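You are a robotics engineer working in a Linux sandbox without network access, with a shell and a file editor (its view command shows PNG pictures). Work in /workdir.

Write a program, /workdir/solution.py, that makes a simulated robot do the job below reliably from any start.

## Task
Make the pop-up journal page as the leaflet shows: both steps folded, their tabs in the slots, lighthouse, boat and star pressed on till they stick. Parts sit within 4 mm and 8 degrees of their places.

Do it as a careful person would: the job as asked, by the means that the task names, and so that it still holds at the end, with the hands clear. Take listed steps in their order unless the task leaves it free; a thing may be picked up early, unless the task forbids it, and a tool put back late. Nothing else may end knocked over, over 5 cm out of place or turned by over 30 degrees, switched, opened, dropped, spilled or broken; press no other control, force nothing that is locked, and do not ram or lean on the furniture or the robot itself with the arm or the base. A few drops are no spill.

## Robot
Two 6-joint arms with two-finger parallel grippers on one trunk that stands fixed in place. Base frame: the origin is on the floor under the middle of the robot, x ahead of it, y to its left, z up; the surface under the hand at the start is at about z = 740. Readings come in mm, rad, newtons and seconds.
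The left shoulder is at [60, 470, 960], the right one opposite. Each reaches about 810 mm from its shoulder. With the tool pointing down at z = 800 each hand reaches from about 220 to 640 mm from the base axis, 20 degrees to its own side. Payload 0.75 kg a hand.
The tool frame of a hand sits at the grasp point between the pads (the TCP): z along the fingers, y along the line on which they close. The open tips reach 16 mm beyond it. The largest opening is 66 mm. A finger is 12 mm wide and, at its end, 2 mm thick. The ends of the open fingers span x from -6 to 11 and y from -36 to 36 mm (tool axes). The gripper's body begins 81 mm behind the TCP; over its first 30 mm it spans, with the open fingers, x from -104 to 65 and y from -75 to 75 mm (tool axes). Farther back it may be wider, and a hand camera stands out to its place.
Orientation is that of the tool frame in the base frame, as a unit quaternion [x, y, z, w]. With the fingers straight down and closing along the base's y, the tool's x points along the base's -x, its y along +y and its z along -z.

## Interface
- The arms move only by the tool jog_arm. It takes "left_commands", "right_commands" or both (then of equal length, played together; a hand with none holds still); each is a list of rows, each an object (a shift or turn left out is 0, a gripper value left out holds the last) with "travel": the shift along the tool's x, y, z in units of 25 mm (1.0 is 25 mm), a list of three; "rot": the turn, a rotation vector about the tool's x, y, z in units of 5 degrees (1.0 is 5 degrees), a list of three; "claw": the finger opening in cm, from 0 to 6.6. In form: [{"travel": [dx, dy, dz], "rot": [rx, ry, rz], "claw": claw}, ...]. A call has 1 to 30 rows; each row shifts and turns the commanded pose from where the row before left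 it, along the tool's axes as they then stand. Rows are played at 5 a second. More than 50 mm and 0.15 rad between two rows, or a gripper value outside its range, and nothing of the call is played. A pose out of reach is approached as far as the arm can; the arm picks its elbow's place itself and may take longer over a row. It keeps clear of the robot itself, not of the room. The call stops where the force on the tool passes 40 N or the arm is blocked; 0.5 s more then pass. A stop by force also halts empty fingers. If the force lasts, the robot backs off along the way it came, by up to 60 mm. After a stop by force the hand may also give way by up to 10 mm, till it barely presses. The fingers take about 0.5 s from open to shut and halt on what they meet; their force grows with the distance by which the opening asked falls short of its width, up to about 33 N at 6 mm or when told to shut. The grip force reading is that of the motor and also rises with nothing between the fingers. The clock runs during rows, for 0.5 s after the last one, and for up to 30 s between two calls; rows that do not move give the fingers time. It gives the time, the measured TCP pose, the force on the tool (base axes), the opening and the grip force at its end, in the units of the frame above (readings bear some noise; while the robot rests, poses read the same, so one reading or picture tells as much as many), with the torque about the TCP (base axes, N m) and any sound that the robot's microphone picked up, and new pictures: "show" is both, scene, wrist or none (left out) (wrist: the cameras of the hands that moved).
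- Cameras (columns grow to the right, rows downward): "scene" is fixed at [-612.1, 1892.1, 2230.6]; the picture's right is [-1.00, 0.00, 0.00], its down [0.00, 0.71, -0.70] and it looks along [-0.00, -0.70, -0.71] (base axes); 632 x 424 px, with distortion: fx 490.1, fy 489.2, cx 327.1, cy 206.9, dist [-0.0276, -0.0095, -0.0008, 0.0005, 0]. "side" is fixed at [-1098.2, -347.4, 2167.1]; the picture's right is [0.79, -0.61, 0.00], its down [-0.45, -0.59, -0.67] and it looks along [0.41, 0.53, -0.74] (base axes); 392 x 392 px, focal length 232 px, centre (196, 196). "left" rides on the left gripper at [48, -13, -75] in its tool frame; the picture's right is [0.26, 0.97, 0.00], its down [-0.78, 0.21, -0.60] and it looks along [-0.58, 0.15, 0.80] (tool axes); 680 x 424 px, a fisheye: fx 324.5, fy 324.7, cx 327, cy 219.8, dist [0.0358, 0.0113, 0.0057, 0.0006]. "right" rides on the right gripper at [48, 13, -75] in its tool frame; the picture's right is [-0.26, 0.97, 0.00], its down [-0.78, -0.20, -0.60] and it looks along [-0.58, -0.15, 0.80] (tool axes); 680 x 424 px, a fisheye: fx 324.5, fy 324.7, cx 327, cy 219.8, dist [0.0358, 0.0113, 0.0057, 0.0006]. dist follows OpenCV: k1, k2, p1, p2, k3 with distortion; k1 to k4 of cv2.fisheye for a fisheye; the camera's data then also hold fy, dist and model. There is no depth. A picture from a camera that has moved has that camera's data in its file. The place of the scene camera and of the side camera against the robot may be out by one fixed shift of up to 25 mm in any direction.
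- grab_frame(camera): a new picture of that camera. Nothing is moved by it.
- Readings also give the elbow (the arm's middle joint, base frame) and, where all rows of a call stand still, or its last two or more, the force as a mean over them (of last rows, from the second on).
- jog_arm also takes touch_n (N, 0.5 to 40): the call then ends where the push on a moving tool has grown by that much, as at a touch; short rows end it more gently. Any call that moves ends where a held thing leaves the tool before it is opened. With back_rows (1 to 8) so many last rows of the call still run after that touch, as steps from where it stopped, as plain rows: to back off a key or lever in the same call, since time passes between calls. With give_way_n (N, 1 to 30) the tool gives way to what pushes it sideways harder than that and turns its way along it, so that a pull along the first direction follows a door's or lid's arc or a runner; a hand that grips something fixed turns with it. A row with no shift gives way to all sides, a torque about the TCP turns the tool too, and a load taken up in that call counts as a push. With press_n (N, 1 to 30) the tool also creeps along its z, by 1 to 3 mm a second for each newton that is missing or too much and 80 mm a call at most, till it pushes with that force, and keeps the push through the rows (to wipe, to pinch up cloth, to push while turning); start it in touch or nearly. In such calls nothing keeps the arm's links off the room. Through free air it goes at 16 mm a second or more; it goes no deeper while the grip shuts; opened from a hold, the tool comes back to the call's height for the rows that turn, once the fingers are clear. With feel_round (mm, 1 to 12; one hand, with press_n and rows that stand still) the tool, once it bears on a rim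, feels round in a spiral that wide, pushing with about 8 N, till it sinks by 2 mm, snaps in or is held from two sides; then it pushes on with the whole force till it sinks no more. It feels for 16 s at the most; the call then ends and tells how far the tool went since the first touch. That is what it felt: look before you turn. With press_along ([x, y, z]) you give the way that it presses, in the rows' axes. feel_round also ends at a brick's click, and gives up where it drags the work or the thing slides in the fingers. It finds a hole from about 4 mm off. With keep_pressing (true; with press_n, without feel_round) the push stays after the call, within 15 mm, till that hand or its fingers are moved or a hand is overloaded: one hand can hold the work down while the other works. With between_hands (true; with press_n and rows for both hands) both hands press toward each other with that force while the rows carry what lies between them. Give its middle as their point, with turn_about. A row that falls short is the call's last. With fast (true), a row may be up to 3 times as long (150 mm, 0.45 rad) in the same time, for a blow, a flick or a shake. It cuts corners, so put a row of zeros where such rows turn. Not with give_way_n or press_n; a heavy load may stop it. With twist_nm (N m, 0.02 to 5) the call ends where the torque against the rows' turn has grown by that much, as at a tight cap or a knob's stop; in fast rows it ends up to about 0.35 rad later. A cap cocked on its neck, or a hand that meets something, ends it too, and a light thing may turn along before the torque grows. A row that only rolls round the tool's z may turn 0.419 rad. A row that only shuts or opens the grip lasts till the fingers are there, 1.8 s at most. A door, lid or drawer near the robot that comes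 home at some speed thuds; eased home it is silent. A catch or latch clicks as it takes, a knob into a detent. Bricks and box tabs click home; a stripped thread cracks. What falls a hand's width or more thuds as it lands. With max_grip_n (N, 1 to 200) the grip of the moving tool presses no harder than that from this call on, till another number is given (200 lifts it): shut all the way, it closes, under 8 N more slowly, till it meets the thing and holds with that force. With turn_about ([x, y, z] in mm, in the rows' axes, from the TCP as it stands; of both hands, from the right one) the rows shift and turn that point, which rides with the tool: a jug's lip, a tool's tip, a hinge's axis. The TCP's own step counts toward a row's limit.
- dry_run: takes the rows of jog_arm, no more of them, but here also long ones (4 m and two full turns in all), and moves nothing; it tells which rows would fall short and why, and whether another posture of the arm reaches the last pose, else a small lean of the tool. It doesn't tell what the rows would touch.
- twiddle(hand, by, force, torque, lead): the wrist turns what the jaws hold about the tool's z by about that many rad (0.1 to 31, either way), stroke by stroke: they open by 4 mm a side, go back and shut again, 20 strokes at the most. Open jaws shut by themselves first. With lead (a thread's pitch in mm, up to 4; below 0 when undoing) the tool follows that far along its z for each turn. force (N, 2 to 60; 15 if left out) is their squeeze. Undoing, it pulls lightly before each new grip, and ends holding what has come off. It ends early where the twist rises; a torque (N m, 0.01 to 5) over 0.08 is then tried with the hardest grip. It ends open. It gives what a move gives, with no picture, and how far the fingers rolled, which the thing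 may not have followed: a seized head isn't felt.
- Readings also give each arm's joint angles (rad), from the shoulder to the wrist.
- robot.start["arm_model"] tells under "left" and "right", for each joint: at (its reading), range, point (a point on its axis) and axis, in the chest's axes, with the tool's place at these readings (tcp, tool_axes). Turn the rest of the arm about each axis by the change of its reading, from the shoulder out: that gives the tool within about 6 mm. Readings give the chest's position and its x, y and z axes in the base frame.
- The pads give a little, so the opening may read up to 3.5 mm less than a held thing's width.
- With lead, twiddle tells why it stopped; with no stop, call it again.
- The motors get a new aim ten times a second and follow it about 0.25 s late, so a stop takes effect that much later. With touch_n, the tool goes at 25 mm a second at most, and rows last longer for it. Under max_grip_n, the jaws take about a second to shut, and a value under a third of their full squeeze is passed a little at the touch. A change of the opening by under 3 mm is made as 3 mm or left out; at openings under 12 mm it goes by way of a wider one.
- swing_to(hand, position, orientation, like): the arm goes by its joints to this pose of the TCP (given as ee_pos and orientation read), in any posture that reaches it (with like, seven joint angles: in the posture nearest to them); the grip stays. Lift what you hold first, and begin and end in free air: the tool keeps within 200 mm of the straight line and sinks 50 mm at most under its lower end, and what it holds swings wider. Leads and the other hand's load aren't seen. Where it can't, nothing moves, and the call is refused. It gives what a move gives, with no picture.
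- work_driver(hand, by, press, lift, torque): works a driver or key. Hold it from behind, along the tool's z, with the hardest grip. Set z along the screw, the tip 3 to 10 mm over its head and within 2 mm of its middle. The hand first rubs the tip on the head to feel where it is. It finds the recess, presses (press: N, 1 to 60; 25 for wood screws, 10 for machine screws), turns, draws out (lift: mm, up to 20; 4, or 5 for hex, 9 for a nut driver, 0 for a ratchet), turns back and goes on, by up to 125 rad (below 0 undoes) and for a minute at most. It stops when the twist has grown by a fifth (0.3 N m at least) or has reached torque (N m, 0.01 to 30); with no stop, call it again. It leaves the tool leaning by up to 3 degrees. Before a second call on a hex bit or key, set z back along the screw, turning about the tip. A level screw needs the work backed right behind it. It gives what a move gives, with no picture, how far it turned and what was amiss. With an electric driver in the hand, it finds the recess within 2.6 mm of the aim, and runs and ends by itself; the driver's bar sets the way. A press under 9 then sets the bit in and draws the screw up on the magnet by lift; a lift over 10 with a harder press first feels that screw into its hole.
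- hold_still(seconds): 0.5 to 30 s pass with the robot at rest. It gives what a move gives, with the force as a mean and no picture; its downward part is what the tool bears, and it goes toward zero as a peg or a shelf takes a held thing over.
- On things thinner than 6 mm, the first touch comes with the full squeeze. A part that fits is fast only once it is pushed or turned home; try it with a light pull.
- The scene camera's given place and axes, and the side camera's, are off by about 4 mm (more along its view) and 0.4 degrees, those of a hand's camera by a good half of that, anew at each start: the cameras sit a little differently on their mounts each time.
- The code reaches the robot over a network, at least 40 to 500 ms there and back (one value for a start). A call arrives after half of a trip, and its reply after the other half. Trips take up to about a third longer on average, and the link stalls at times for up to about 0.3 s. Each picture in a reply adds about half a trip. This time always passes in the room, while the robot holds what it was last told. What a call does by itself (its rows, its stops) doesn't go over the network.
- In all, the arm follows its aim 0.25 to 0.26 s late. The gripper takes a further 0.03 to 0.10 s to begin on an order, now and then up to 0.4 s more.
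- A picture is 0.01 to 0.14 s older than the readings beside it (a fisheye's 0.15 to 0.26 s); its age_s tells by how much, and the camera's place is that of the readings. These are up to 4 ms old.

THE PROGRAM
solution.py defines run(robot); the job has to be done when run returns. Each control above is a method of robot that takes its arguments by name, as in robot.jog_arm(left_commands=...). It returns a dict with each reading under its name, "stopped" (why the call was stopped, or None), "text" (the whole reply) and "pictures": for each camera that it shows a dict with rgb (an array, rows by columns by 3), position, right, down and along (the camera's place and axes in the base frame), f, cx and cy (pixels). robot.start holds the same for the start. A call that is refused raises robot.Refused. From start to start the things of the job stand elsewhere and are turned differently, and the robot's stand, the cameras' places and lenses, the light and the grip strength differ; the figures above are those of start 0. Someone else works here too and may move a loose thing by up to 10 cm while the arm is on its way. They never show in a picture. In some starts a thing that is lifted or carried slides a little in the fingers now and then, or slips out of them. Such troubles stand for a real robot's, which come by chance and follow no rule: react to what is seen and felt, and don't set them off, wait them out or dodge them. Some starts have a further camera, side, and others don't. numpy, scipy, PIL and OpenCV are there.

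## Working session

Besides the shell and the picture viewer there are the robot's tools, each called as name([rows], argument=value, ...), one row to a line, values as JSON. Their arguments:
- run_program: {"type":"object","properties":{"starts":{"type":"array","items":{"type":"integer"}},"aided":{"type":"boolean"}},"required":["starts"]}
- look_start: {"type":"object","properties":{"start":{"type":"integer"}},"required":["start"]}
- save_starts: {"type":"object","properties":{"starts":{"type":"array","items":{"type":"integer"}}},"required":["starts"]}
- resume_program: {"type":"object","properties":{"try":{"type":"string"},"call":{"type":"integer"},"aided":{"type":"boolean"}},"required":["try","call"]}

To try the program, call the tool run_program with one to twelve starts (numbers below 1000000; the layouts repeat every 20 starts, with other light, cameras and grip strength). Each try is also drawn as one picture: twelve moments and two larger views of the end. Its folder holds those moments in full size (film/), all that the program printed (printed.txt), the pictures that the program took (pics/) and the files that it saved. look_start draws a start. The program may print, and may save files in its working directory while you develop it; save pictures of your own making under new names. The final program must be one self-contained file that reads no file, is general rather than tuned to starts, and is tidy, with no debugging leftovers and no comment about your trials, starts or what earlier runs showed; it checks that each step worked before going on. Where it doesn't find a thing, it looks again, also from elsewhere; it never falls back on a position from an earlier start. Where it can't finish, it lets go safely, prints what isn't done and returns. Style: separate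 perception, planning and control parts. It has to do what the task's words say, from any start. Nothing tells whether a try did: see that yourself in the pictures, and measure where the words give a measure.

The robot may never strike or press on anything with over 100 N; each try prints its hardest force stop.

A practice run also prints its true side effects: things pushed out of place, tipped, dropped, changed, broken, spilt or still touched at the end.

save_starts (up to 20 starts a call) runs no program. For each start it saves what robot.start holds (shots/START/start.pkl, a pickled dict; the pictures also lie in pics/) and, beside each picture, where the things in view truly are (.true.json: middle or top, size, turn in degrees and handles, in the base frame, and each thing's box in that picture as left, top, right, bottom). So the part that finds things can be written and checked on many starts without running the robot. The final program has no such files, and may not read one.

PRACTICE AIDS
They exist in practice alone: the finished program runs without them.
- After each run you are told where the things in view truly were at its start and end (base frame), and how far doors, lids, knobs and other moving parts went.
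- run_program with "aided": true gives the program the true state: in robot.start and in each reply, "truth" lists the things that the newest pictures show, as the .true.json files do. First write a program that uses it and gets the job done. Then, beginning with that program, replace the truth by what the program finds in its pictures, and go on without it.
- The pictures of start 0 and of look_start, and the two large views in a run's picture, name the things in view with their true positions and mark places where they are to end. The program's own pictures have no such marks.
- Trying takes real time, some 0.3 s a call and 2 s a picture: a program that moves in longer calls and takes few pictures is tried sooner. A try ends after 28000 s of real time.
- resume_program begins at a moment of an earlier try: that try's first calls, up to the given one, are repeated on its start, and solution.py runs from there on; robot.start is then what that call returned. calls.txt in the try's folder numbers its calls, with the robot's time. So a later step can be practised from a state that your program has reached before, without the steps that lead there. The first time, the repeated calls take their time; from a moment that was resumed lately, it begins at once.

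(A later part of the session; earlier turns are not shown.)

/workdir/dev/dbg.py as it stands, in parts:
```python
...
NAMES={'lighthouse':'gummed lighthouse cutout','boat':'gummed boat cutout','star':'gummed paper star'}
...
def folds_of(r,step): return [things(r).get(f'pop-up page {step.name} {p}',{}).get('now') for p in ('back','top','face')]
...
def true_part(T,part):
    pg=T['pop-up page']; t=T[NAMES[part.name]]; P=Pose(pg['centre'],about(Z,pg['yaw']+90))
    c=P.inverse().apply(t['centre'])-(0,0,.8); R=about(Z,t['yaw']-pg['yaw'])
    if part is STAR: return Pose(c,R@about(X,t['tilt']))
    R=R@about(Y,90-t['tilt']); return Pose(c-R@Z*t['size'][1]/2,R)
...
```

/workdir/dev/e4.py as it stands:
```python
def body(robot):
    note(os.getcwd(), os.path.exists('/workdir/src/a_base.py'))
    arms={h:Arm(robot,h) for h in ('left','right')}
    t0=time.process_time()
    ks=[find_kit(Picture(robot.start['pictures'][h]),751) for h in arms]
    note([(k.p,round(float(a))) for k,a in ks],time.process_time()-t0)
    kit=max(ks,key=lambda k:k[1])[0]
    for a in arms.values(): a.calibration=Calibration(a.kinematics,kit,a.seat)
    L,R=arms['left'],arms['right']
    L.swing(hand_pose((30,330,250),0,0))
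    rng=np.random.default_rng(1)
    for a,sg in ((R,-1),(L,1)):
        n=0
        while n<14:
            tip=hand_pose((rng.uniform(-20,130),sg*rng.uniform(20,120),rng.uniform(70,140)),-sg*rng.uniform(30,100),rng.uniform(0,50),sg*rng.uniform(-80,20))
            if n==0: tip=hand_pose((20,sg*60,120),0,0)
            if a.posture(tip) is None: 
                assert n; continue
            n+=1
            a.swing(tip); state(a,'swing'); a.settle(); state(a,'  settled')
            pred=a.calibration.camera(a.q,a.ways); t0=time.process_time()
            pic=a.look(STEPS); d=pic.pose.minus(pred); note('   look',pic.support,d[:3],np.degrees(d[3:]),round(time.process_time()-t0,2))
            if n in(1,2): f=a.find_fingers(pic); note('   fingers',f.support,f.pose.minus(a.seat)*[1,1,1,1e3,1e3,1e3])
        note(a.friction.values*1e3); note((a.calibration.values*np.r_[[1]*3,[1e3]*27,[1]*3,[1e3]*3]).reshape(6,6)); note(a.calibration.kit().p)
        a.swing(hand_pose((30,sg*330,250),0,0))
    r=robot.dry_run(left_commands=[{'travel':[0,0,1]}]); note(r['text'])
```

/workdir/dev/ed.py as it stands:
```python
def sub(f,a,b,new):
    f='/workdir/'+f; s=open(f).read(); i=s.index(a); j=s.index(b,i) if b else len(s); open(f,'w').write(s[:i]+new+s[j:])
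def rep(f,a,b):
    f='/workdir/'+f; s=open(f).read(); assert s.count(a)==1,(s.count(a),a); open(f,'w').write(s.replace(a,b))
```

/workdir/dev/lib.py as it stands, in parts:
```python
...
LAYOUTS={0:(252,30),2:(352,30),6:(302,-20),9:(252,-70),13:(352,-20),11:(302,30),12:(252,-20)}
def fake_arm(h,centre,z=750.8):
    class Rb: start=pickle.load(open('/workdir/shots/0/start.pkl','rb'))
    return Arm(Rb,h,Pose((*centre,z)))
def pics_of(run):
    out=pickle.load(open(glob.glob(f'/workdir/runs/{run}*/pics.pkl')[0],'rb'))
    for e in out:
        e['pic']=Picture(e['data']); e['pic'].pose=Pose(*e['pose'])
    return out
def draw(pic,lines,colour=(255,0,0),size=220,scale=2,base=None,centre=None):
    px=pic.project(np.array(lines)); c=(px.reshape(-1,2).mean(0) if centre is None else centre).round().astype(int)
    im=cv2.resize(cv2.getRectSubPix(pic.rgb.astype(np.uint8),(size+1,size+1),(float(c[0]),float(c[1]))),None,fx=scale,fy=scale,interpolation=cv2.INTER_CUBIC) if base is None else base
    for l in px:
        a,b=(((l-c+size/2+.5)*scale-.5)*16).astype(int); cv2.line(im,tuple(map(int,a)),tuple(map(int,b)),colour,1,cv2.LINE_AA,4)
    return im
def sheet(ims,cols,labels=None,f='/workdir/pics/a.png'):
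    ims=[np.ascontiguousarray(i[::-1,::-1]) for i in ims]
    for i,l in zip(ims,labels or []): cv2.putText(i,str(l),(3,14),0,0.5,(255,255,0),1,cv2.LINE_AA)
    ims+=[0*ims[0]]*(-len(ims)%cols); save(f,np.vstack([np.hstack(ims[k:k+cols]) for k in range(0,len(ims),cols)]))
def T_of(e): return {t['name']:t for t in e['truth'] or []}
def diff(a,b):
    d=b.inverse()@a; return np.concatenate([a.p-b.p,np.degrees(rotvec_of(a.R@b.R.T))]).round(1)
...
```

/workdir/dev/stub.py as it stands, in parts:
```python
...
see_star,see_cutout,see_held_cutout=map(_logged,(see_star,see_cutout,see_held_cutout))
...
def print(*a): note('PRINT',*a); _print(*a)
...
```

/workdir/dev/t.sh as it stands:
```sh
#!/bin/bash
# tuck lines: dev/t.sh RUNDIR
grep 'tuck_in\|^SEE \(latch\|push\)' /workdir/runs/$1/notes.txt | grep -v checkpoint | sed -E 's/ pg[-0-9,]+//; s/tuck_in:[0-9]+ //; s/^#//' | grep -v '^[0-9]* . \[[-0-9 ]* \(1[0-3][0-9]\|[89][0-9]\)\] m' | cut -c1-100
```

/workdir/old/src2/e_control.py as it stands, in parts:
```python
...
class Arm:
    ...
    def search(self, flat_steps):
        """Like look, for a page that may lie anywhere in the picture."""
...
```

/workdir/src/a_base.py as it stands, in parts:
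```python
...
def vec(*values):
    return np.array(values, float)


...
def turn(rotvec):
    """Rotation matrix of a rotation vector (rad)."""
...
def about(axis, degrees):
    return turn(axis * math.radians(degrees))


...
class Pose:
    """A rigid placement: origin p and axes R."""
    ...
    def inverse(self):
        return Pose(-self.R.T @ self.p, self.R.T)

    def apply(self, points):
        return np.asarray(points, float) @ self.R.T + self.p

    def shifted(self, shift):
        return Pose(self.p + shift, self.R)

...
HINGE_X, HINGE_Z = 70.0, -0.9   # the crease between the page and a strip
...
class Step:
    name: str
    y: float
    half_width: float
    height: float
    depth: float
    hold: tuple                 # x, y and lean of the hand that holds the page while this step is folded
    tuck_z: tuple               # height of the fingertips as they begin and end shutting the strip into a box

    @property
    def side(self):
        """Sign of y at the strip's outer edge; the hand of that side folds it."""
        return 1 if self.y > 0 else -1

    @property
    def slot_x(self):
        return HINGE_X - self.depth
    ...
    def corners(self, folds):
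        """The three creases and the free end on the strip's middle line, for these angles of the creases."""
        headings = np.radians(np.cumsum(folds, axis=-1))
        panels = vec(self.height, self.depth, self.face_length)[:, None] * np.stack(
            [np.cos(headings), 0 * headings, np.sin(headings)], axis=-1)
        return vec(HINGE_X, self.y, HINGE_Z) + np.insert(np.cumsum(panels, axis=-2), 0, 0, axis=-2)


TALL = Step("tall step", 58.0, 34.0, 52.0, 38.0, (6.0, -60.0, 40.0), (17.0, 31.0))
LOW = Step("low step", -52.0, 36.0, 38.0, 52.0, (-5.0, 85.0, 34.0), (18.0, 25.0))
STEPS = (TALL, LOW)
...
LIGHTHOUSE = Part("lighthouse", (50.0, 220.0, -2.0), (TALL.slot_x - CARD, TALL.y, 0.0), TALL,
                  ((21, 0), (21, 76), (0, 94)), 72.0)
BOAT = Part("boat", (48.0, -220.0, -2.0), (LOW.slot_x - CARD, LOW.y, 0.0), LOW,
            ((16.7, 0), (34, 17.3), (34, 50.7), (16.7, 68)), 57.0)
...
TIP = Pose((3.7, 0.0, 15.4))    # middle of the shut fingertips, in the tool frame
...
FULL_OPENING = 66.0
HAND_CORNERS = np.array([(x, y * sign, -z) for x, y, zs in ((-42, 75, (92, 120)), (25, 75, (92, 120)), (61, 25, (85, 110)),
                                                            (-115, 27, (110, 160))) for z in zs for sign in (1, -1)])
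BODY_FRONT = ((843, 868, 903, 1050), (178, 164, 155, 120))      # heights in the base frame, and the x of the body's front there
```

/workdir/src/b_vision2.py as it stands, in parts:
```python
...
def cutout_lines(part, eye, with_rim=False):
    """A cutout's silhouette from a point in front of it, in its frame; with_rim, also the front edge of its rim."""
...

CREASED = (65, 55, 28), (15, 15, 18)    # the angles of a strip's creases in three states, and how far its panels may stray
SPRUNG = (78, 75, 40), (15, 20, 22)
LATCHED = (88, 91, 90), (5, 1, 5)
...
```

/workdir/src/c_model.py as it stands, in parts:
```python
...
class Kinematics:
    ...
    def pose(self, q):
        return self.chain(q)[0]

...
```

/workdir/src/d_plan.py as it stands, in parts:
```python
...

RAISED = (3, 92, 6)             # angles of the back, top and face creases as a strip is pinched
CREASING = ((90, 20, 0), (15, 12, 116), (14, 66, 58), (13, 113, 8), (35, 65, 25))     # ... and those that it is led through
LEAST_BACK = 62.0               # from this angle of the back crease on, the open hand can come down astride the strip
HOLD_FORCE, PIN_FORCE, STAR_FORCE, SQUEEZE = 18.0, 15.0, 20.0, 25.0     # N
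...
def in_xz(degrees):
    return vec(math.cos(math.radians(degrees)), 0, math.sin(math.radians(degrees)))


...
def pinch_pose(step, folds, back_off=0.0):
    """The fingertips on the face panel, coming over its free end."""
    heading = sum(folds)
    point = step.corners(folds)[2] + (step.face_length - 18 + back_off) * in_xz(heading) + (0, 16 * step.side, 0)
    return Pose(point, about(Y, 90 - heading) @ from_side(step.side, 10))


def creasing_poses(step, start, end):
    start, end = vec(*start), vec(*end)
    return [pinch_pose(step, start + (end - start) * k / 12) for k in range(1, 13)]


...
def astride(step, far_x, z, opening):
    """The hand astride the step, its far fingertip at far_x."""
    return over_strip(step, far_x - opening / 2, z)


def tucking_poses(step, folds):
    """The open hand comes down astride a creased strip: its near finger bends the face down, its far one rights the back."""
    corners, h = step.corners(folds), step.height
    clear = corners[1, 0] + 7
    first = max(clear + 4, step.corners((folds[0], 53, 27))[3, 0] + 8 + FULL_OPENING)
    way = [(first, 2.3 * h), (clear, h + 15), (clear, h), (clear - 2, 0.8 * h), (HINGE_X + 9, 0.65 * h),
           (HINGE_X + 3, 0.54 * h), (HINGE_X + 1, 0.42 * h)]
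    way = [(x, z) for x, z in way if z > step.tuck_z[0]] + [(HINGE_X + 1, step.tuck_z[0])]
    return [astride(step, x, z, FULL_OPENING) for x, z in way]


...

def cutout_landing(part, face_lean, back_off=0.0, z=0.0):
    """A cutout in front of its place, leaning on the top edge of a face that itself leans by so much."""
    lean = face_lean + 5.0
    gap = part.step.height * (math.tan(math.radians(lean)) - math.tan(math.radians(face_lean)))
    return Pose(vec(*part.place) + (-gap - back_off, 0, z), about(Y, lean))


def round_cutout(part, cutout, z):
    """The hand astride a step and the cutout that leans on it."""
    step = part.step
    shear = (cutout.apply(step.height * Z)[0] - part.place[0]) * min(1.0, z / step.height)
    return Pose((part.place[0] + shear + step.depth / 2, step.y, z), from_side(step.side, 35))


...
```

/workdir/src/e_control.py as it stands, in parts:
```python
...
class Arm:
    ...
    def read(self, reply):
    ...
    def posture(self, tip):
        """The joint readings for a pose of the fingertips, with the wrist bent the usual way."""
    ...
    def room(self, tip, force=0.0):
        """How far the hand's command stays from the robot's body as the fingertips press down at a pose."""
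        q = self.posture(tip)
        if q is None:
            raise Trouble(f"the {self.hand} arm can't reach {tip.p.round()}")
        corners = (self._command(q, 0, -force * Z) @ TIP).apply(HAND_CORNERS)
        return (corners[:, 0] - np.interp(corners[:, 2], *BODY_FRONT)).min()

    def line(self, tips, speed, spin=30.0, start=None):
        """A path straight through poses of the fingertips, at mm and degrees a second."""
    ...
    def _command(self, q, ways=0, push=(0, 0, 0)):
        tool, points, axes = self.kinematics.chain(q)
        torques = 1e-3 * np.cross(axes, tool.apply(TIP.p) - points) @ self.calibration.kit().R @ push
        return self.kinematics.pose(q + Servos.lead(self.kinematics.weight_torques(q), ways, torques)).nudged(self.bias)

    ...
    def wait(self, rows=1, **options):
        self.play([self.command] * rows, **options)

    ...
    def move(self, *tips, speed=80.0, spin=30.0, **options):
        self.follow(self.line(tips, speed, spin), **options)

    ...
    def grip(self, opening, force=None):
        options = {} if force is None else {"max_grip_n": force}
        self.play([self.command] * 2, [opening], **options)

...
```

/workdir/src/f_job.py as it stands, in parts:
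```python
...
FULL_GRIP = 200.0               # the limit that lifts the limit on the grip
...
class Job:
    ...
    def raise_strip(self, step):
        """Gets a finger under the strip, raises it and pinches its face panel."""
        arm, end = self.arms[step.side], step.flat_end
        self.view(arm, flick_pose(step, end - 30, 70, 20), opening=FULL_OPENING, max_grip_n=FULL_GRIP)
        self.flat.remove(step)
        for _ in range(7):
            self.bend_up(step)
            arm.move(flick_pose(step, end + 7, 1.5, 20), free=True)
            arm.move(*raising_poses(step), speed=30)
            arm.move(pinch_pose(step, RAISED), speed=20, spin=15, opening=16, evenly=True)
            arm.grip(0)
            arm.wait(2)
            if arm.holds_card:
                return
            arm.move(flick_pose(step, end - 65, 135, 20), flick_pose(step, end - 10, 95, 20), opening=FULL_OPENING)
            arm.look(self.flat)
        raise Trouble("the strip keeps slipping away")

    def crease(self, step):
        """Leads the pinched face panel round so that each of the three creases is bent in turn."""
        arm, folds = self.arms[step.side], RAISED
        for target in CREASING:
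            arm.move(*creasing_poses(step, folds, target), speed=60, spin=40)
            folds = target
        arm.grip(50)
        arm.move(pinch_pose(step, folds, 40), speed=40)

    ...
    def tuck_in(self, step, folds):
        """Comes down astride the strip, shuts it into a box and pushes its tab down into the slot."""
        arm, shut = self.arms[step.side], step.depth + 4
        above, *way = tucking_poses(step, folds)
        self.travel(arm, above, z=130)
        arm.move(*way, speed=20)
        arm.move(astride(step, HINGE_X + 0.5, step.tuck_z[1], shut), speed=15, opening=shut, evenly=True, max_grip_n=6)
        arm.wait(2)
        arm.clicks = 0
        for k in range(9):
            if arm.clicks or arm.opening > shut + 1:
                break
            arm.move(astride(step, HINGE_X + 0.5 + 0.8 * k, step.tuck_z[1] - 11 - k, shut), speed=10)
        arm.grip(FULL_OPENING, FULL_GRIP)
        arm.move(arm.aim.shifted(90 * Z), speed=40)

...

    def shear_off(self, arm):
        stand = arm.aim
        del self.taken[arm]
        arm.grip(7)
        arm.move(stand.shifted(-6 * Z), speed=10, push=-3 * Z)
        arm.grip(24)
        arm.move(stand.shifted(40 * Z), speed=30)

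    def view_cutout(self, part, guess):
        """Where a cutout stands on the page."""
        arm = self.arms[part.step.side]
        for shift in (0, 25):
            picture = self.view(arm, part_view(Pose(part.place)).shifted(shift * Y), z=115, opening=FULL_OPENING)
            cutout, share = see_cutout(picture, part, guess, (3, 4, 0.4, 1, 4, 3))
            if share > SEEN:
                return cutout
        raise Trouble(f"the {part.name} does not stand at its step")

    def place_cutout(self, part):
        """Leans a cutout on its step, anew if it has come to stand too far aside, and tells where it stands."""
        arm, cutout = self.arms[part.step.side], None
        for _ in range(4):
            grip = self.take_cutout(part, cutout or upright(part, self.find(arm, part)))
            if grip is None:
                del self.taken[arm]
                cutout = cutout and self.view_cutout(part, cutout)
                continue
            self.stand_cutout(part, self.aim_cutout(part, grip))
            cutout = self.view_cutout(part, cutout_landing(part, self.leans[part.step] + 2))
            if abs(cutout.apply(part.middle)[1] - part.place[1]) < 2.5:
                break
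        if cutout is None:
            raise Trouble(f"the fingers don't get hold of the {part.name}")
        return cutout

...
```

```bash
cd /workdir && for s in 1 9 6; do echo "== $s"; dev/t.sh 055_start$s | head -42; done; grep checkpoint runs/055_start{1,8,13,9}/notes.txt | cut -c6-
```

```text
== 1
SEE push_over tall [47 50 29] 0.83 true [45 53 27]
SEE push_over tall [68 50 34] 1.0 true [68 51 32]
80 l [36 68 16] m [-1.5 0.5 -1.4] w 65.9 [98 90 48] tab [-4.3 1.1]
81 l [49 69 29] m [-0.8 1 -1.9] w 45.5 [89 90 76] tab [19.3 0.1]
82 l [49 69 29] m [-0.3 1 -1.6] w 44.9 [89 90 78] tab [20.6 0 ]
83 l [49 69 30] m [-0.2 0.6 -1.2] w 65.9 [88 91 57] tab [3.9 8.3]
SEE latch tall [101 78 90] 0.34 true [69 54 36]
SEE latch tall [68 54 37] 0.9 true [69 54 36]
93 l [39 71 14] m [0.7 2.7 -2.6] w 65.9 [94 92 51] tab [-0.2 2.6]
94 l [50 70 29] m [0.7 1.9 -2.4] w 42.4 [90 88 86] tab [26.6 0 ]
95 l [51 70 29] m [1 2 -2] w 42.4 [89 88 86] tab [27 0.4]
96 l [52 70 20] m [2.6 2.3 -0.4] w 42.4 [87 91 87] tab [29.4 -0 ]
97 l [52 70 18] m [2.1 2.5 -0.5] w 42.1 [86 91 87] tab [30.1 -0.2]
98 l [53 70 18] m [1.8 2.2 -0.3] w 42.1 [85 92 86] tab [30.6 -0.2]
99 l [53 70 16] m [1.3 1.5 -1 ] w 42.0 [84 94 85] tab [31 -0.7] click
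100 l [54 69 16] m [1.6 0.9 -0.7] w 66.0 [84 94 85] tab [31 -0.7]
SEE latch tall [85 93 84] 0.69 true [84 94 85]
SEE push_over low [82 24 48] 0.71 true [83 59 26]
171 r [42 -62 18] m [4 0.2 -0.1] w 65.9 [83 104 41] tab [-3.1 1.5]
172 r [43 -63 23] m [0.9 -0.7 -2 ] w 59.6 [86 96 63] tab [3.9 0.3]
173 r [44 -63 23] m [1.1 -0.7 -1.7] w 59.2 [86 95 65] tab [4.8 0.2]
174 r [44 -62 25] m [1.3 0.4 0 ] w 66.0 [86 93 58] tab [-0.4 5.3]
SEE latch low [84 95 87] 0.41 true [85 59 38]
SEE latch low [84 24 49] 0.7 true [85 59 38]
183 r [41 -62 19] m [3.1 0.2 0.7] w 66.0 [85 102 40] tab [-4.9 2 ]
184 r [42 -63 24] m [-0.5 -0.7 -1.1] w 59.6 [88 94 62] tab [1.7 0.3]
185 r [42 -63 24] m [-0.2 -0.6 -0.9] w 59.2 [88 93 63] tab [2.5 0.3]
186 r [43 -62 26] m [1 -0.5 0.6] w 66.0 [87 92 58] tab [-1.4 5.2]
SEE latch low [84 94 87] 0.48 true [86 59 38]
SEE latch low [84 24 50] 0.75 true [86 59 38]
195 r [41 -61 19] m [2.8 0.6 0.9] w 66.0 [86 102 40] tab [-5.2 2 ]
196 r [42 -62 22] m [-0.9 0.1 -3.1] w 61.2 [88 100 42] tab [-5.3 0.4]
197 r [42 -62 22] m [-0.7 0.2 -2.8] w 61.0 [88 100 42] tab [-5.3 0.6]
198 r [43 -61 24] m [0.2 1.1 -0.8] w 66.0 [88 97 42] tab [-7 4.4]
SEE latch low [86 92 92] 0.41 true [88 59 38]
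SEE latch low [86 21 53] 0.7 true [88 59 38]
207 r [39 -62 19] m [1.4 -0.2 0.8] w 66.0 [88 100 40] tab [-6.5 1.8]
208 r [42 -63 24] m [-0.6 -1 -0.6] w 59.5 [88 99 42] tab [-5.8 0.6]
209 r [42 -63 25] m [-0.3 -0.8 -0.4] w 59.1 [88 99 42] tab [-5.8 0.6]
210 r [44 -63 25] m [1.1 -1.2 0.4] w 66.0 [88 97 42] tab [-7.2 3.7]
SEE latch low [87 91 93] 0.37 true [88 59 38]
SEE latch low [87 19 56] 0.67 true [88 59 38]
== 9
SEE push_over tall [45 55 20] 0.81 true [44 56 20]
SEE push_over tall [69 56 22] 0.87 true [69 56 21]
80 l [37 65 18] m [-1.4 -2.6 0.9] w 66.0 [98 101 26] tab [-11.2 0.6]
81 l [50 69 31] m [0.5 0.7 -0.1] w 44.7 [89 116 16] tab [-4.2 0.7]
82 l [51 69 31] m [1 0.6 0.4] w 42.3 [90 117 12] tab [-5.4 0.7]
84 r [8 -52 4] m [3.5 4.5 0.5] w 0.0 [90 123 0] tab [-6.3 0.9]
85 l [50 69 20] m [0.1 1.1 -0.2] w 41.4 [96 134 -26] tab [-8.7 1 ]
86 l [51 68 19] m [0.4 -0.5 0.3] w 41.7 [96 136 -28] tab [-7.9 0.9]
87 l [51 67 19] m [-0.2 -0.7 1.2] w 41.7 [96 136 -28] tab [-7.8 0.9]
88 l [52 67 18] m [-0.3 -1.3 1.2] w 41.7 [97 138 -34] tab [-7.5 0.9]
89 l [53 67 17] m [-0.1 -1.4 1.2] w 41.7 [97 140 -38] tab [-7.1 0.9]
90 l [53 66 17] m [-0.4 -1.7 1.9] w 41.7 [97 141 -39] tab [-6.7 1 ]
91 l [54 66 16] m [-0.5 -2 1.9] w 41.7 [99 143 -45] tab [-6.4 1 ]
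92 l [54 66 15] m [-0.9 -2.3 2.1] w 42.0 [101 145 -49] tab [-6.4 1.1]
93 l [55 66 15] m [-1.3 -2.3 2.8] w 42.0 [101 146 -51] tab [-6.1 1 ]
94 l [55 66 15] m [-1 -2.5 2.8] w 65.7 [109 130 -44] tab [-17.2 0.9]
SEE latch tall [69 109 91] 0.29 true [70 88 -9]
SEE latch tall [69 88 -7] 0.72 true [70 88 -9]
104 l [36 68 16] m [-2.4 -0.4 -1 ] w 66.0 [102 113 -4] tab [-17.2 0.9]
105 l [48 67 30] m [-1.5 -0.6 -0.8] w 41.1 [96 118 -6] tab [-13.9 5.5]
106 l [48 67 31] m [-1.1 -1.4 -0.1] w 41.1 [95 118 -6] tab [-13.8 6.7]
107 l [49 67 21] m [-0.6 -1 0.9] w 41.1 [100 130 -28] tab [-12.6 0.9]
108 l [50 66 20] m [-0.2 -1.8 1.4] w 41.4 [100 132 -30] tab [-11.4 0.9]
109 l [51 65 21] m [-0.4 -2.7 2.5] w 41.1 [99 133 -29] tab [-10.8 0.9]
110 l [51 65 20] m [-0.9 -2.6 3.2] w 41.1 [99 133 -31] tab [-10.8 1 ]
111 l [52 65 18] m [-1 -2.5 2.4] w 41.4 [101 136 -38] tab [-10.7 0.9]
112 l [52 65 18] m [-1.5 -2.8 2.7] w 41.4 [102 137 -41] tab [-10.7 1 ]
113 l [52 65 17] m [-1.9 -2.9 3.3] w 41.4 [103 138 -44] tab [-10.7 1 ]
114 l [53 65 16] m [-2.3 -2.9 3 ] w 41.4 [104 140 -48] tab [-10.6 1 ]
115 l [53 65 16] m [-3 -2.9 3.9] w 41.4 [105 140 -49] tab [-10.6 0.9]
116 l [53 65 16] m [-2.9 -3 4 ] w 66.0 [113 124 -41] tab [-22.2 1.1]
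SEE latch tall [69 109 87] 0.24 true [70 88 -11]
SEE latch tall [69 88 -9] 0.72 true [70 88 -11]
126 l [36 69 15] m [-1.8 0.6 -1.7] w 66.0 [101 115 -5] tab [-16.1 0.9]
127 l [49 67 30] m [-0.8 -1.4 -1 ] w 41.1 [94 119 -7] tab [-13 6.4]
128 l [49 67 30] m [-0.6 -1.5 -0.5] w 41.1 [94 119 -7] tab [-13 6.9]
129 l [49 66 21] m [-0.9 -1.6 1 ] w 40.8 [100 130 -27] tab [-12.2 1 ]
130 l [49 66 19] m [-0.9 -2.4 0.3] w 41.1 [101 133 -34] tab [-11.9 1 ]
131 l [50 65 19] m [-1.5 -2.6 1 ] w 41.1 [101 133 -34] tab [-11.7 0.9]
132 l [50 65 19] m [-2.2 -2.6 1.8] w 41.1 [101 134 -35] tab [-11.8 0.9]
133 l [50 65 18] m [-2.5 -2.7 1.9] w 41.1 [102 135 -39] tab [-11.8 1 ]
134 l [50 65 17] m [-3.1 -2.6 2.3] w 41.1 [103 136 -42] tab [-11.7 1 ]
== 6
SEE push_over tall [50 53 24] 0.97 true [48 56 22]
SEE push_over tall [71 49 26] 0.93 true [72 49 26]
80 l [39 67 18] m [0.8 -0.7 0.7] w 66.1 [96 97 39] tab [-5.6 0.5]
81 l [49 70 29] m [-0.6 1.9 -1.5] w 46.1 [90 90 74] tab [17.8 0.2]
83 r [8 -51 3] m [3.4 5.6 0 ] w 0.0 [87 90 87] tab [29.9 -0.1]
84 l [53 70 31] m [3 1.5 0.3] w 41.5 [88 90 87] tab [29.1 0 ]
85 l [51 68 21] m [1.9 0.2 1.2] w 41.5 [89 88 89] tab [29.3 -0.1]
86 l [52 68 20] m [2 0 1.4] w 41.2 [88 90 89] tab [30.5 -0.2]
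87 l [52 68 19] m [1.2 0 1.3] w 41.5 [88 90 89] tab [30.5 -0.2]
88 l [52 68 18] m [0.4 -0 0.7] w 41.5 [88 90 89] tab [30.6 -0.2]
89 l [52 68 17] m [-0.4 -0 0.7] w 41.5 [88 90 89] tab [30.6 -0.2]
90 l [53 68 15] m [-0.7 -0.3 -0.1] w 41.2 [87 91 88] tab [31.3 -0.8] click
91 l [53 68 14] m [-0.3 0.1 -1 ] w 66.1 [87 91 88] tab [31.3 -0.8]
SEE latch tall [89 89 89] 0.8 true [87 91 88]
SEE push_over low [80 28 43] 0.84 true [81 57 31]
150 r [43 -63 20] m [5.5 -0.7 2.4] w 66.1 [81 101 50] tab [-0.1 3.7]
151 r [44 -64 23] m [1.6 -2.1 -2.4] w 56.0 [89 89 84] tab [13.4 0.4]
152 r [44 -64 23] m [1.5 -2.1 -1.9] w 56.0 [89 88 84] tab [13.1 0.9]
153 r [44 -63 16] m [1.4 -0.6 1.7] w 56.3 [88 90 85] tab [14.4 0 ]
154 r [45 -62 14] m [1.6 -0.2 1.1] w 55.7 [87 91 87] tab [16.4 -0.2]
155 r [45 -62 13] m [0.8 0.1 1 ] w 55.7 [87 91 87] tab [16.5 -0.3]
156 r [45 -62 12] m [0.2 0.4 0.5] w 55.7 [86 92 86] tab [16.9 -0.2]
157 r [45 -61 11] m [-0.5 0.6 1.2] w 55.7 [86 92 86] tab [16.9 -0.2]
158 r [45 -61 10] m [-1.1 0.8 1 ] w 55.4 [86 93 86] tab [17.2 -0.8] click
159 r [48 -62 11] m [1 0 1.6] w 65.5 [86 93 86] tab [17.2 -0.8]
SEE latch low [86 92 85] 1.0 true [86 92 86]
055_start1/notes.txt:checkpoint fold.tall 24
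055_start1/notes.txt:checkpoint raise_strip.tall 32
055_start1/notes.txt:checkpoint push_over.tall 59
055_start1/notes.txt:checkpoint latch.tall 75
055_start1/notes.txt:checkpoint make_room.tall 109
055_start1/notes.txt:checkpoint fold.low 123
055_start1/notes.txt:checkpoint raise_strip.low 131
055_start1/notes.txt:checkpoint push_over.low 158
055_start1/notes.txt:checkpoint latch.low 167
055_start8/notes.txt:checkpoint fold.tall 23
055_start8/notes.txt:checkpoint raise_strip.tall 31
055_start8/notes.txt:checkpoint push_over.tall 58
055_start8/notes.txt:checkpoint latch.tall 74
055_start8/notes.txt:checkpoint make_room.tall 95
055_start8/notes.txt:checkpoint fold.low 110
055_start8/notes.txt:checkpoint raise_strip.low 117
055_start8/notes.txt:checkpoint push_over.low 144
055_start8/notes.txt:checkpoint latch.low 153
055_start13/notes.txt:checkpoint fold.tall 23
055_start13/notes.txt:checkpoint raise_strip.tall 30
055_start13/notes.txt:checkpoint push_over.tall 57
055_start13/notes.txt:checkpoint latch.tall 73
055_start13/notes.txt:checkpoint make_room.tall 132
055_start13/notes.txt:checkpoint fold.low 134
055_start13/notes.txt:checkpoint raise_strip.low 143
055_start13/notes.txt:checkpoint push_over.low 170
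055_start13/notes.txt:checkpoint latch.low 179
055_start9/notes.txt:checkpoint fold.tall 25
055_start9/notes.txt:checkpoint raise_strip.tall 32
055_start9/notes.txt:checkpoint push_over.tall 59
055_start9/notes.txt:checkpoint latch.tall 75
```

```bash
cd /workdir && for s in 1 9 13; do echo "== $s"; grep ' crease:' runs/055_start$s/notes.txt | sed -E 's/ pg[-0-9,]+//; s/crease:[0-9]+ //; s/ tab.*//' | cut -c1-90; done; dev/t.sh 055_start13 | head -20;  dev/t.sh 055_start8 | head -20
```

```text
== 1
#53 l [43 74 108] m [-3 -0 -8.5] w 0.9 [97 11 1]
#54 l [126 76 46] m [-2.1 2.5 -2.6] w 0.9 [4 48 90]
#55 l [104 76 68] m [1.1 1.9 -2.4] w 0.9 [18 67 52]
#56 l [78 75 65] m [1.8 1.5 0.8] w 0.9 [23 105 6]
#57 l [88 75 92] m [0 0.8 -0.5] w 0.9 [45 52 27]
#58 l [88 73 93] m [0.3 -0.6 0.2] w 50.3 [32 52 27]
#59 l [62 74 124] m [-2.5 -0.1 -1.5] w 50.3 [32 52 27]
#152 r [45 -67 99] m [-1 0.6 -4.3] w 0.9 [82 35 -7]
#153 r [138 -68 42] m [-0.8 0.2 -1.1] w 0.9 [8 24 110]
#154 r [102 -68 69] m [-0.6 0.3 -2.2] w 0.9 [11 70 56]
#155 r [62 -67 62] m [-1.5 0.6 -1 ] w 0.9 [14 114 6]
#156 r [80 -68 84] m [-1.8 0.3 -2.5] w 0.9 [33 70 22]
#157 r [80 -67 85] m [-2.1 0.8 -1.7] w 50.3 [33 58 26]
#158 r [56 -67 117] m [-2.8 1 -2.4] w 50.3 [33 58 26]
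== 9
#53 l [43 74 106] m [-3.4 -0.1 -11.4] w 1.2 [99 11 -2]
#54 l [125 74 49] m [-3.7 -0.4 -0.4] w 0.9 [3 59 80]
#55 l [102 74 69] m [-1 -0 -1.8] w 0.9 [19 75 43]
#56 l [74 74 65] m [-1.9 -0.2 0 ] w 1.2 [29 110 -4]
#57 l [86 74 91] m [-1.9 0.1 -1.7] w 0.9 [46 58 20]
#58 l [87 74 93] m [-0.8 -0.5 0.8] w 49.8 [31 56 20]
#59 l [62 74 121] m [-2.7 -0.3 -4.6] w 49.8 [30 56 20]
== 13
#51 l [44 76 107] m [-1.7 1.6 -9.6] w 0.7 [96 14 -1]
#52 l [128 77 46] m [-0.6 2.6 -2.6] w 0.7 [5 47 90]
#53 l [104 76 69] m [1.1 2.5 -1 ] w 0.7 [21 66 52]
#54 l [78 77 64] m [2.3 2.5 -0.3] w 0.7 [24 106 6]
#55 l [87 76 91] m [-0.4 2.2 -1.8] w 0.7 [44 57 23]
#56 l [89 75 93] m [1 1.4 0.1] w 50.5 [32 53 23]
#57 l [63 74 125] m [-2 -0.5 -0.4] w 50.5 [32 53 24]
#164 r [46 -68 97] m [-0.3 -0.4 -5.5] w 0.7 [83 33 -6]
#165 r [139 -68 42] m [0.5 -0.1 -1.8] w 0.7 [8 24 110]
#166 r [103 -69 69] m [0.1 -0.6 -2.3] w 0.7 [13 69 55]
#167 r [64 -68 62] m [0.1 -0.3 -0.4] w 0.7 [16 111 7]
#168 r [80 -69 84] m [-2.1 -0.5 -3.2] w 0.7 [35 69 21]
#169 r [81 -68 86] m [-0.4 -0.3 -0.9] w 50.5 [36 57 27]
#170 r [58 -68 117] m [-1.3 0.2 -2.5] w 50.5 [36 57 27]
SEE push_over tall [48 48 -15] 0.8 true [46 54 25]
SEE push_over tall [68 51 32] 0.96 true [69 51 30]
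78 l [38 67 17] m [-0.2 -0.8 -0.2] w 66.0 [95 93 45] tab [-3.8 2.8]
79 l [49 69 29] m [-0.8 0.8 -1.6] w 47.5 [89 93 68] tab [14.3 0.3]
80 l [49 69 30] m [-0.3 0.7 -1.2] w 46.9 [89 93 69] tab [15.3 0.2]
81 l [49 68 30] m [-0.6 0.2 -0.7] w 66.0 [88 92 52] tab [0.9 9.2]
SEE latch tall [94 85 99] 0.21 true [69 55 32]
SEE latch tall [68 57 33] 0.87 true [69 55 32]
91 l [39 68 17] m [0.7 -0.3 -0.1] w 66.0 [94 94 45] tab [-3.3 2.8]
92 l [49 69 29] m [-0.8 0.9 -1.6] w 47.5 [89 93 67] tab [14.1 0.2]
93 l [49 69 30] m [-0.2 0.9 -1 ] w 46.5 [89 92 70] tab [16.2 0.2]
94 l [52 68 31] m [2.2 -0.5 -0.1] w 66.0 [86 94 53] tab [3.6 8.8]
SEE latch tall [94 85 98] 0.25 true [69 55 32]
SEE latch tall [68 56 33] 0.87 true [69 55 32]
104 l [38 69 17] m [0.4 1 -0.5] w 66.0 [95 93 46] tab [-3.4 2.9]
105 l [49 69 28] m [-0.7 1.4 -3.2] w 47.9 [89 93 68] tab [14.6 0.2]
106 l [49 69 29] m [-0.5 1.3 -2.4] w 46.9 [89 92 71] tab [16.4 0.3]
107 l [50 69 29] m [0 0.5 -1.5] w 65.7 [89 92 53] tab [1.9 7.8]
SEE latch tall [94 85 98] 0.18 true [69 55 32]
SEE latch tall [68 57 34] 0.87 true [69 55 32]
SEE push_over tall [46 51 27] 0.7 true [45 54 26]
SEE push_over tall [69 49 35] 1.0 true [69 50 33]
79 l [39 69 16] m [0.6 1 -0.5] w 65.9 [96 90 52] tab [-1.7 1.8]
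80 l [50 70 29] m [0.7 1.8 -1.5] w 42.0 [90 84 91] tab [27.5 1.8]
81 l [50 70 30] m [0.8 1.8 -1.2] w 42.0 [90 84 91] tab [27.3 2.2]
82 l [52 69 22] m [2.4 1.2 1.6] w 42.0 [88 90 88] tab [29.6 -0.1]
83 l [52 69 19] m [1.7 1 0.1] w 41.9 [87 90 88] tab [30.4 -0.1]
84 l [53 69 19] m [1.9 0.8 0.7] w 41.9 [86 92 87] tab [31 -0.3]
85 l [53 68 18] m [1.1 0.5 0.8] w 41.7 [86 93 86] tab [30.9 -0.7] click
86 l [53 70 17] m [0.7 1.6 0.4] w 65.8 [86 93 86] tab [30.9 -0.7]
SEE latch tall [88 90 88] 0.8 true [86 93 86]
SEE push_over low [83 25 47] 0.71 true [84 59 28]
157 r [41 -62 19] m [3.4 -0.3 0.9] w 65.9 [84 102 43] tab [-3.4 2.4]
158 r [41 -62 22] m [-1.5 -0.5 -3.3] w 61.3 [88 95 57] tab [-0 0.3]
159 r [41 -62 22] m [-1.1 -0.5 -2.8] w 60.5 [88 94 61] tab [1.6 0.3]
160 r [41 -62 24] m [-1.2 -0.3 -1.1] w 65.9 [88 91 58] tab [-1.9 4.8]
SEE latch low [84 94 86] 0.42 true [86 59 40]
SEE latch low [84 25 47] 0.75 true [86 59 40]
169 r [41 -63 17] m [2.6 -1.2 -0.7] w 65.9 [85 102 42] tab [-4 1.1]
170 r [41 -63 21] m [-1.2 -1.2 -3.8] w 61.0 [88 94 61] tab [1.6 0.3]
```

```bash
cd /workdir && cat > dev/t15.py <<'E'
exec(open('/workdir/dev/lib.py').read())
for d in sorted(glob.glob('/workdir/runs/055_start*')):
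    L=open(d+'/notes.txt').read().split('\n')
    for i,l in enumerate(L):
        if ' crease:' in l and ' crease:' not in L[i-1]:
            out=[]
            for k in (-3,-1,0,1,3):
                m=re.search(r' (.) \[([^\]]*)\] m .* \[([^\]]*)\] tab',L[i+k])
                if not m: continue
                st=TALL if m[1]=='l' else LOW; p=vec(*m[2].split()); f=vec(*m[3].split()); c=st.corners(f)[2]; e=in_xz(f.sum()); n=in_xz(f.sum()+90)
                out.append('%s s%.0f n%.0f'%(f.astype(int),(p-c)@e,(p-c)@n))
            print(d[-7:],st.name[:4],*out)
E
python3 dev/t15.py
```

```text
_start1 tall [14 75  6] s22 n6 [13 81  6] s23 n0 [97 11  1] s23 n2 [ 4 48 90] s23 n1 [ 23 105   6] s23 n1
_start1 low  [ 4 85  4] s18 n7 [ 4 89  7] s17 n1 [82 35 -7] s17 n1 [  8  24 110] s17 n1 [ 14 114   6] s18 n0
start13 tall [14 75  6] s22 n5 [13 81  7] s22 n-0 [96 14 -1] s22 n0 [ 5 47 90] s21 n1 [ 24 106   6] s21 n-0
start13 low  [ 7 82  4] s16 n7 [ 7 87  6] s16 n0 [83 33 -6] s15 n1 [  8  24 110] s16 n-0 [ 16 111   7] s16 n1
_start2 tall [13 77  6] s23 n5 [12 83  6] s25 n-0 [98 12 -1] s24 n-0 [ 5 45 92] s25 n-0 [ 23 107   4] s24 n-0
_start2 low  [ 6 83  4] s15 n6 [ 6 85 10] s15 n1 [81 37 -8] s15 n0 [  9  22 111] s16 n1 [ 14 113   7] s16 n1
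_start5 tall [13 75  6] s24 n5 [12 82  7] s24 n-1 [96 12  1] s25 n2 [ 5 42 94] s27 n0 [ 22 104   7] s26 n0
_start5 low  [ 5 86  4] s17 n5 [ 5 90  6] s17 n0 [78 37 -5] s17 n2 [ 10  22 110] s19 n1 [ 16 106  12] s18 n1
_start6 tall [13 76  5] s22 n6 [13 82  7] s22 n-2 [97 13 -1] s23 n-1 [ 3 49 90] s22 n-1 [ 24 108   3] s22 n-2
_start6 low  [ 6 82  4] s16 n7 [ 6 86  8] s16 n1 [81 34 -5] s17 n1 [ 12  15 114] s19 n2 [ 14 109  10] s18 n2
_start7 tall [14 75  6] s22 n6 [13 80  7] s23 n2 [96 14 -1] s24 n-0 [ 4 45 92] s25 n1 [ 22 107   6] s24 n0
_start7 low  [ 6 84  4] s16 n6 [ 6 87  7] s16 n1 [81 37 -8] s16 n-0 [ 12  18 112] s17 n-1 [ 15 109  11] s16 n-1
_start8 tall [14 75  6] s23 n5 [13 81  7] s24 n-1 [96 12  0] s24 n2 [ 7 38 98] s24 n1 [ 22 104   9] s24 n0
_start8 low  [ 6 83  4] s17 n6 [ 6 86  8] s16 n1 [81 36 -8] s17 n1 [  8  24 109] s18 n0 [ 14 112   7] s17 n1
_start9 tall [17 72  5] s19 n5 [16 79  6] s20 n-1 [99 11 -2] s21 n-1 [ 3 59 80] s20 n-2 [ 29 110  -4] s20 n-2
```

```bash
cd /workdir && for s in 2 5 6 7; do echo "== $s"; grep 'stand_cutout:\|shear_off:\|SEE view_cut' runs/055_start$s/notes.txt | sed -E 's/ pg[-0-9,]+//; s/(stand_cutout|shear_off):[0-9]+ //' | cut -c1-110 | head -9; done; grep 'checkpoint stand' runs/055_start{2,5,6,7}/notes.txt
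```

```text
== 2
#230 l [42 60 73] m [1.1 1.4 -0.2] w 1.0 [26.4 58.2 2.4] yaw -1.0 tilt 77 [82 96 85]
#231 l [41 59 74] m [0.2 0.3 1 ] w 1.0 [25.4 57.2 3.4] yaw -1.0 tilt 77 [82 96 85]
#232 l [42 58 71] m [-0.2 -0.7 1.3] w 1.0 [24.6 56.2 0.6] yaw -1.0 tilt 76 [82 96 85]
#233 l [44 56 70] m [2 -2.3 0.7] w 6.0 [16.7 57 3.9] yaw -3.0 tilt 67 [82 96 85]
#234 l [41 60 59] m [-0.9 1.3 -4.2] w 6.0 [14.9 58.3 0.3] yaw -1.0 tilt 66 [82 96 85]
#235 l [39 61 57] m [-3 2.9 -6.6] w 24.2 [-15.8 58 0.6] yaw 0.0 tilt 44 [82 96 85]
#236 l [43 59 108] m [0.7 0.2 -1.4] w 24.2 [-15.8 58 0.6] yaw 0.0 tilt 44 [82 96 85]
SEE view_cutout ligh [17.7 56.6 49.5] 2.4 sh 0.35 err [-0.3 -1.4 16.3] 2.4
SEE view_cutout ligh [17.7 59.5 49.4] -1.6 sh 0.34 err [-0.3 1.5 16.2] -1.6
== 5
#234 l [32 56 74] m [0.3 -0.7 -0.7] w 1.1 [25.1 57.1 2.5] yaw -1.0 tilt 84 [87 91 90]
#235 l [34 57 72] m [0.8 -0.3 0.8] w 1.1 [25.3 57.1 0.6] yaw -1.0 tilt 83 [87 91 90]
#236 l [35 58 70] m [1.8 0.7 -1.2] w 6.4 [17.7 59.6 0.6] yaw -3.0 tilt 76 [87 91 89]
#237 l [34 61 62] m [0.7 3.4 -3.4] w 6.4 [16.9 59.7 -0.2] yaw -3.0 tilt 75 [87 91 89]
#238 l [33 61 60] m [-0.5 4.2 -4.9] w 24.4 [7.5 59.1 -0 ] yaw 0.0 tilt 64 [87 91 89]
#239 l [36 59 112] m [3.3 1.5 0.4] w 24.4 [-17.5 60.5 0.4] yaw 0.0 tilt 46 [87 91 89]
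SEE view_cutout ligh [16.9 59.8 48.2] -1.2 sh 0.42 err [1.8 -0.7 14 ] -1.2
SEE view_cutout ligh [16.2 60.3 48.5] -0.1 sh 0.38 err [1.1 -0.2 14.3] -0.1
== 6
#190 l [32 56 76] m [-0.1 0.2 -0.2] w 0.9 [25.1 58.1 2.5] yaw -1.0 tilt 84 [87 91 88]
#191 l [33 55 74] m [0.3 -1.3 1.3] w 0.9 [26.9 56.1 0.4] yaw -1.0 tilt 85 [87 91 88]
#192 l [33 55 73] m [0 -1.3 0.2] w 7.8 [24.6 56.1 -0.2] yaw -1.0 tilt 81 [87 91 88]
#193 l [32 58 63] m [-1.3 2 -3.1] w 7.8 [24.6 56.1 -0.2] yaw -1.0 tilt 81 [87 91 88]
#194 l [30 59 62] m [-2.6 2.8 -4.5] w 23.8 [23.8 56 -0.1] yaw 0.0 tilt 80 [87 91 88]
#195 l [33 58 112] m [0.3 1.4 -0.7] w 23.8 [23.8 56 -0.1] yaw 0.0 tilt 80 [87 91 88]
SEE view_cutout ligh [34.6 56.2 46.6] 0.4 sh 0.85 err [2.6 0.2 0.4] 0.4
SEE view_cutout ligh [34.2 56.3 47.3] 0.6 sh 0.88 err [2.2 -0.2 0.1] 0.6
SEE view_cutout ligh [33.6 56.2 47.2] 0.5 sh 0.88 err [3.6 0.2 -0 ] 0.5
== 7
#183 l [32 59 72] m [-1.3 0.4 -0.6] w 1.2 [22.3 58 2.6] yaw 0.0 tilt 83 [86 92 88]
#184 l [34 57 73] m [1.1 -0.8 0 ] w 1.2 [25.3 57 2.6] yaw 0.0 tilt 83 [86 92 88]
#185 l [36 57 70] m [1.2 -1.1 0.8] w 1.2 [26.3 57 0.6] yaw 0.0 tilt 83 [86 92 88]
#186 l [36 57 70] m [1.1 -1.3 0.5] w 6.2 [23.8 56.1 -0.1] yaw -1.0 tilt 80 [86 92 88]
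#187 l [32 61 59] m [-2.1 2.8 -4.1] w 6.2 [23.6 57.1 -0.2] yaw -1.0 tilt 81 [86 92 88]
#188 l [31 62 57] m [-3 4.4 -6.4] w 24.2 [22.2 57 0.2] yaw 0.0 tilt 78 [86 92 88]
#189 l [35 61 109] m [0.7 3 -0.5] w 24.2 [22.2 57 0.2] yaw 0.0 tilt 78 [86 92 88]
SEE view_cutout ligh [35.5 56.5 46.4] 0.8 sh 0.8 err [3.5 -0.5 0.2] 0.8
SEE view_cutout ligh [33.6 56.9 47.2] 0.8 sh 0.9 err [1.6 0.5 0 ] 0.8
runs/055_start2/notes.txt:checkpoint stand_cutout.lighthouse 229
runs/055_start5/notes.txt:checkpoint stand_cutout.lighthouse 233
runs/055_start6/notes.txt:checkpoint stand_cutout.lighthouse 189
runs/055_start6/notes.txt:checkpoint stand_cutout.boat 307
runs/055_start7/notes.txt:checkpoint stand_cutout.lighthouse 182
runs/055_start7/notes.txt:checkpoint stand_cutout.boat 267
```

```bash
cd /workdir && cp -r src old/src3 && cat > /tmp/p.py <<'E'
exec(open('/workdir/dev/ed.py').read())
rep('src/a_base.py','''    tuck_z: tuple               # height of the fingertips as they begin and end shutting the strip into a box
''','''    raised: tuple               # angles of the back, top and face creases as the strip is pinched
    pinch: float                # how far from its crease the face panel is pinched
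    tuck_z: tuple               # height of the fingertips as they have bent the face down, shut the box and sunk the tab
''')
rep('src/a_base.py','(6.0, -60.0, 40.0), (17.0, 31.0))','(6.0, -60.0, 40.0), (13, 81, 7), 23.0, (22.0, 31.0, 19.0))')
rep('src/a_base.py','(-5.0, 85.0, 34.0), (18.0, 25.0))','(-5.0, 85.0, 34.0), (5, 88, 6), 17.0, (18.0, 28.0, 14.0))')
sub('src/d_plan.py','RAISED = (3','LEAST_BACK','''CREASING = ((90, 20, 0), (13, 108, 8), (10, 32, 102), (30, 54, 48))     # angles of the creases that a strip is led through
''')
rep('src/d_plan.py','(step.face_length - 18 + back_off)','(step.pinch + back_off)')
rep('src/d_plan.py','(folds[0], 53, 27)','(folds[0], 53, 45)')
sub('src/d_plan.py','def cutout_landing','def round_cutout','''def cutout_leaning(part, face_lean):
    """A cutout in front of its place, leaning on the top edge of a face that itself leans by so much."""
    lean = max(9.0, face_lean + 4)
    gap = part.step.height * (math.tan(math.radians(lean)) - math.tan(math.radians(face_lean)))
    return Pose(vec(*part.place) - gap * X, about(Y, lean))


def cutout_landing(part, face_lean, back_off=0.0, z=0.0):
    """A held cutout on the same foot, so upright that the finger on its gum can open without levering it on the edge."""
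    return (cutout_leaning(part, face_lean) @ Pose(R=turn(-6.0 / part.grip_z * Y))).shifted((-back_off, 0, z))


''')
f='src/f_job.py'
rep(f,'pinch_pose(step, RAISED)','pinch_pose(step, step.raised)')
rep(f,'self.arms[step.side], RAISED','self.arms[step.side], step.raised')
sub(f,'        arm.move(astride(step, HINGE_X + 0.5, step.tuck_z[1], shut)','        arm.grip(FULL_OPENING, FULL_GRIP)','''        arm.move(astride(step, HINGE_X + 1, step.tuck_z[1] - 3, FULL_OPENING), speed=15)
        arm.move(astride(step, HINGE_X + 0.5, step.tuck_z[1], shut), speed=10, opening=shut, evenly=True, max_grip_n=10)
        arm.wait(2)
        arm.clicks = 0
        for k in range(9):
            if arm.clicks or arm.opening > shut + 1:
                break
            arm.move(astride(step, HINGE_X + 0.5 + 0.8 * k, step.tuck_z[2] - k, shut), speed=10)
''')
sub(f,'    def shear_off','    def view_cutout','''    def shear_off(self, arm):
        stand = arm.aim
        del self.taken[arm]
        arm.grip(8)
        arm.move(stand.shifted((1, 0, -6)), speed=10, push=-3 * Z)
        arm.move(stand.shifted((1, 0, -9)), speed=4, push=-3 * Z, opening=24, evenly=True)
        arm.move(stand.shifted(40 * Z), speed=30)

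''')
rep(f,'cutout_landing(part, self.leans[part.step] + 2)','cutout_leaning(part, self.leans[part.step])')
rep('src/b_vision2.py','CREASED = (65, 55, 28), (15, 15, 18)','CREASED = (65, 55, 45), (15, 15, 18)')
rep('src/b_vision2.py','SPRUNG = (78, 75, 40), (15, 20, 22)','SPRUNG = (78, 65, 45), (15, 20, 22)')
E
python3 /tmp/p.py && cat > dev/t16.py <<'E'
exec(open('/workdir/dev/lib.py').read())
for name,c in LAYOUTS.items():
    for st,h in ((TALL,'left'),(LOW,'right')):
        a=fake_arm(h,c); folds=st.raised; q=a.posture(pinch_pose(st,folds)); out=[]
        for t in CREASING:
            try:
                path=a.line(creasing_poses(st,folds,t),60,40,start=q); q=path[-1]
                cs=[(a._command(x)@TIP).apply(HAND_CORNERS) for x in path]
                out.append('room%.0f z%.0f'%(min((k[:,0]-np.interp(k[:,2],*BODY_FRONT)).min() for k in cs),min(k[:,2].min() for k in cs)-751))
            except Trouble as e: out.append(str(e))
            folds=t
        p=pinch_pose(st,folds,40); out.append('%s %.0f'%(p.p.round(),a.room(p)))
        print(name,h,*out)
E
python3 dev/t16.py
```

```text
0 left room49 z153 room41 z89 room43 z45 room56 z51 [ 77.  74. 110.] 39
0 right room45 z156 room25 z96 room29 z51 room53 z57 [ 70. -68. 112.] 33
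2 left room150 z157 room143 z92 room145 z48 room159 z54 [ 77.  74. 110.] 140
2 right room146 z159 room127 z98 room131 z54 room155 z60 [ 70. -68. 112.] 134
6 left room100 z157 room92 z92 room94 z49 room108 z54 [ 77.  74. 110.] 90
6 right room95 z155 room75 z95 room79 z51 room103 z56 [ 70. -68. 112.] 83
9 left room49 z157 room42 z93 room44 z50 room57 z55 [ 77.  74. 110.] 39
9 right room44 z152 room24 z92 room28 z47 room52 z53 [ 70. -68. 112.] 32
13 left room150 z158 room143 z94 room145 z50 room159 z56 [ 77.  74. 110.] 140
13 right room146 z157 room126 z96 room130 z52 room154 z58 [ 70. -68. 112.] 134
11 left room99 z155 room92 z90 room94 z46 room108 z52 [ 77.  74. 110.] 89
11 right room95 z157 room76 z97 room80 z53 room104 z58 [ 70. -68. 112.] 84
12 left room49 z155 room41 z91 room43 z47 room57 z53 [ 77.  74. 110.] 39
12 right room45 z154 room24 z94 room28 z49 room52 z55 [ 70. -68. 112.] 32
```

```bash
cd /workdir && cat > dev/t17.py <<'E'
exec(open('/workdir/dev/lib.py').read())
ims=[];lab=[]
for run in ('055_start6','055_start7'):
    for e in pics_of(run):
        if e['where'].startswith('view_cutout'):
            part=LIGHTHOUSE if e['hand']=='left' else BOAT; T=T_of(e)
            if NAMES[part.name] not in T: continue
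            t=true_part(T,part); pic=e['pic']; f=folds_of(e,part.step)
            out=[]
            for g,sp in ((Pose(part.place),(3, 4, 0.4, 1, 4, 3)),(Pose(part.place,about(Y,90-f[0])),(0.3, 4, 0.4, 1, 0.4, 1))):
                c,s=see_cutout.__closure__[0].cell_contents(pic,part,g,sp); out+=[diff(c,t),round(s,2)]
            print(run[-1],e['n'],part.name[:4],t.p.round(1),round(90-T[NAMES[part.name]]['tilt']),np.round(f),*out)
            if e['n'] in (217,218,219,220,221,222,223,224,225,226,227,228,229,230) or (part is BOAT and len(ims)<4 and T[NAMES[part.name]]['tilt']>86):
                ims.append(draw(pic,t.apply(np.array(cutout_lines(part,t.inverse().apply(pic.pose.p)))),size=260,scale=2)); lab.append(e['n'])
sheet(ims[:3],3,lab)
E
python3 dev/t17.py
```

```text
Traceback (most recent call last):
  File "/workdir/dev/t17.py", line 11, in <module>
    c,s=see_cutout.__closure__[0].cell_contents(pic,part,g,sp); out+=[diff(c,t),round(s,2)]
        ~~~~~~~~~~~~~~~~~~~~~~^^^
TypeError: 'NoneType' object is not subscriptable
```

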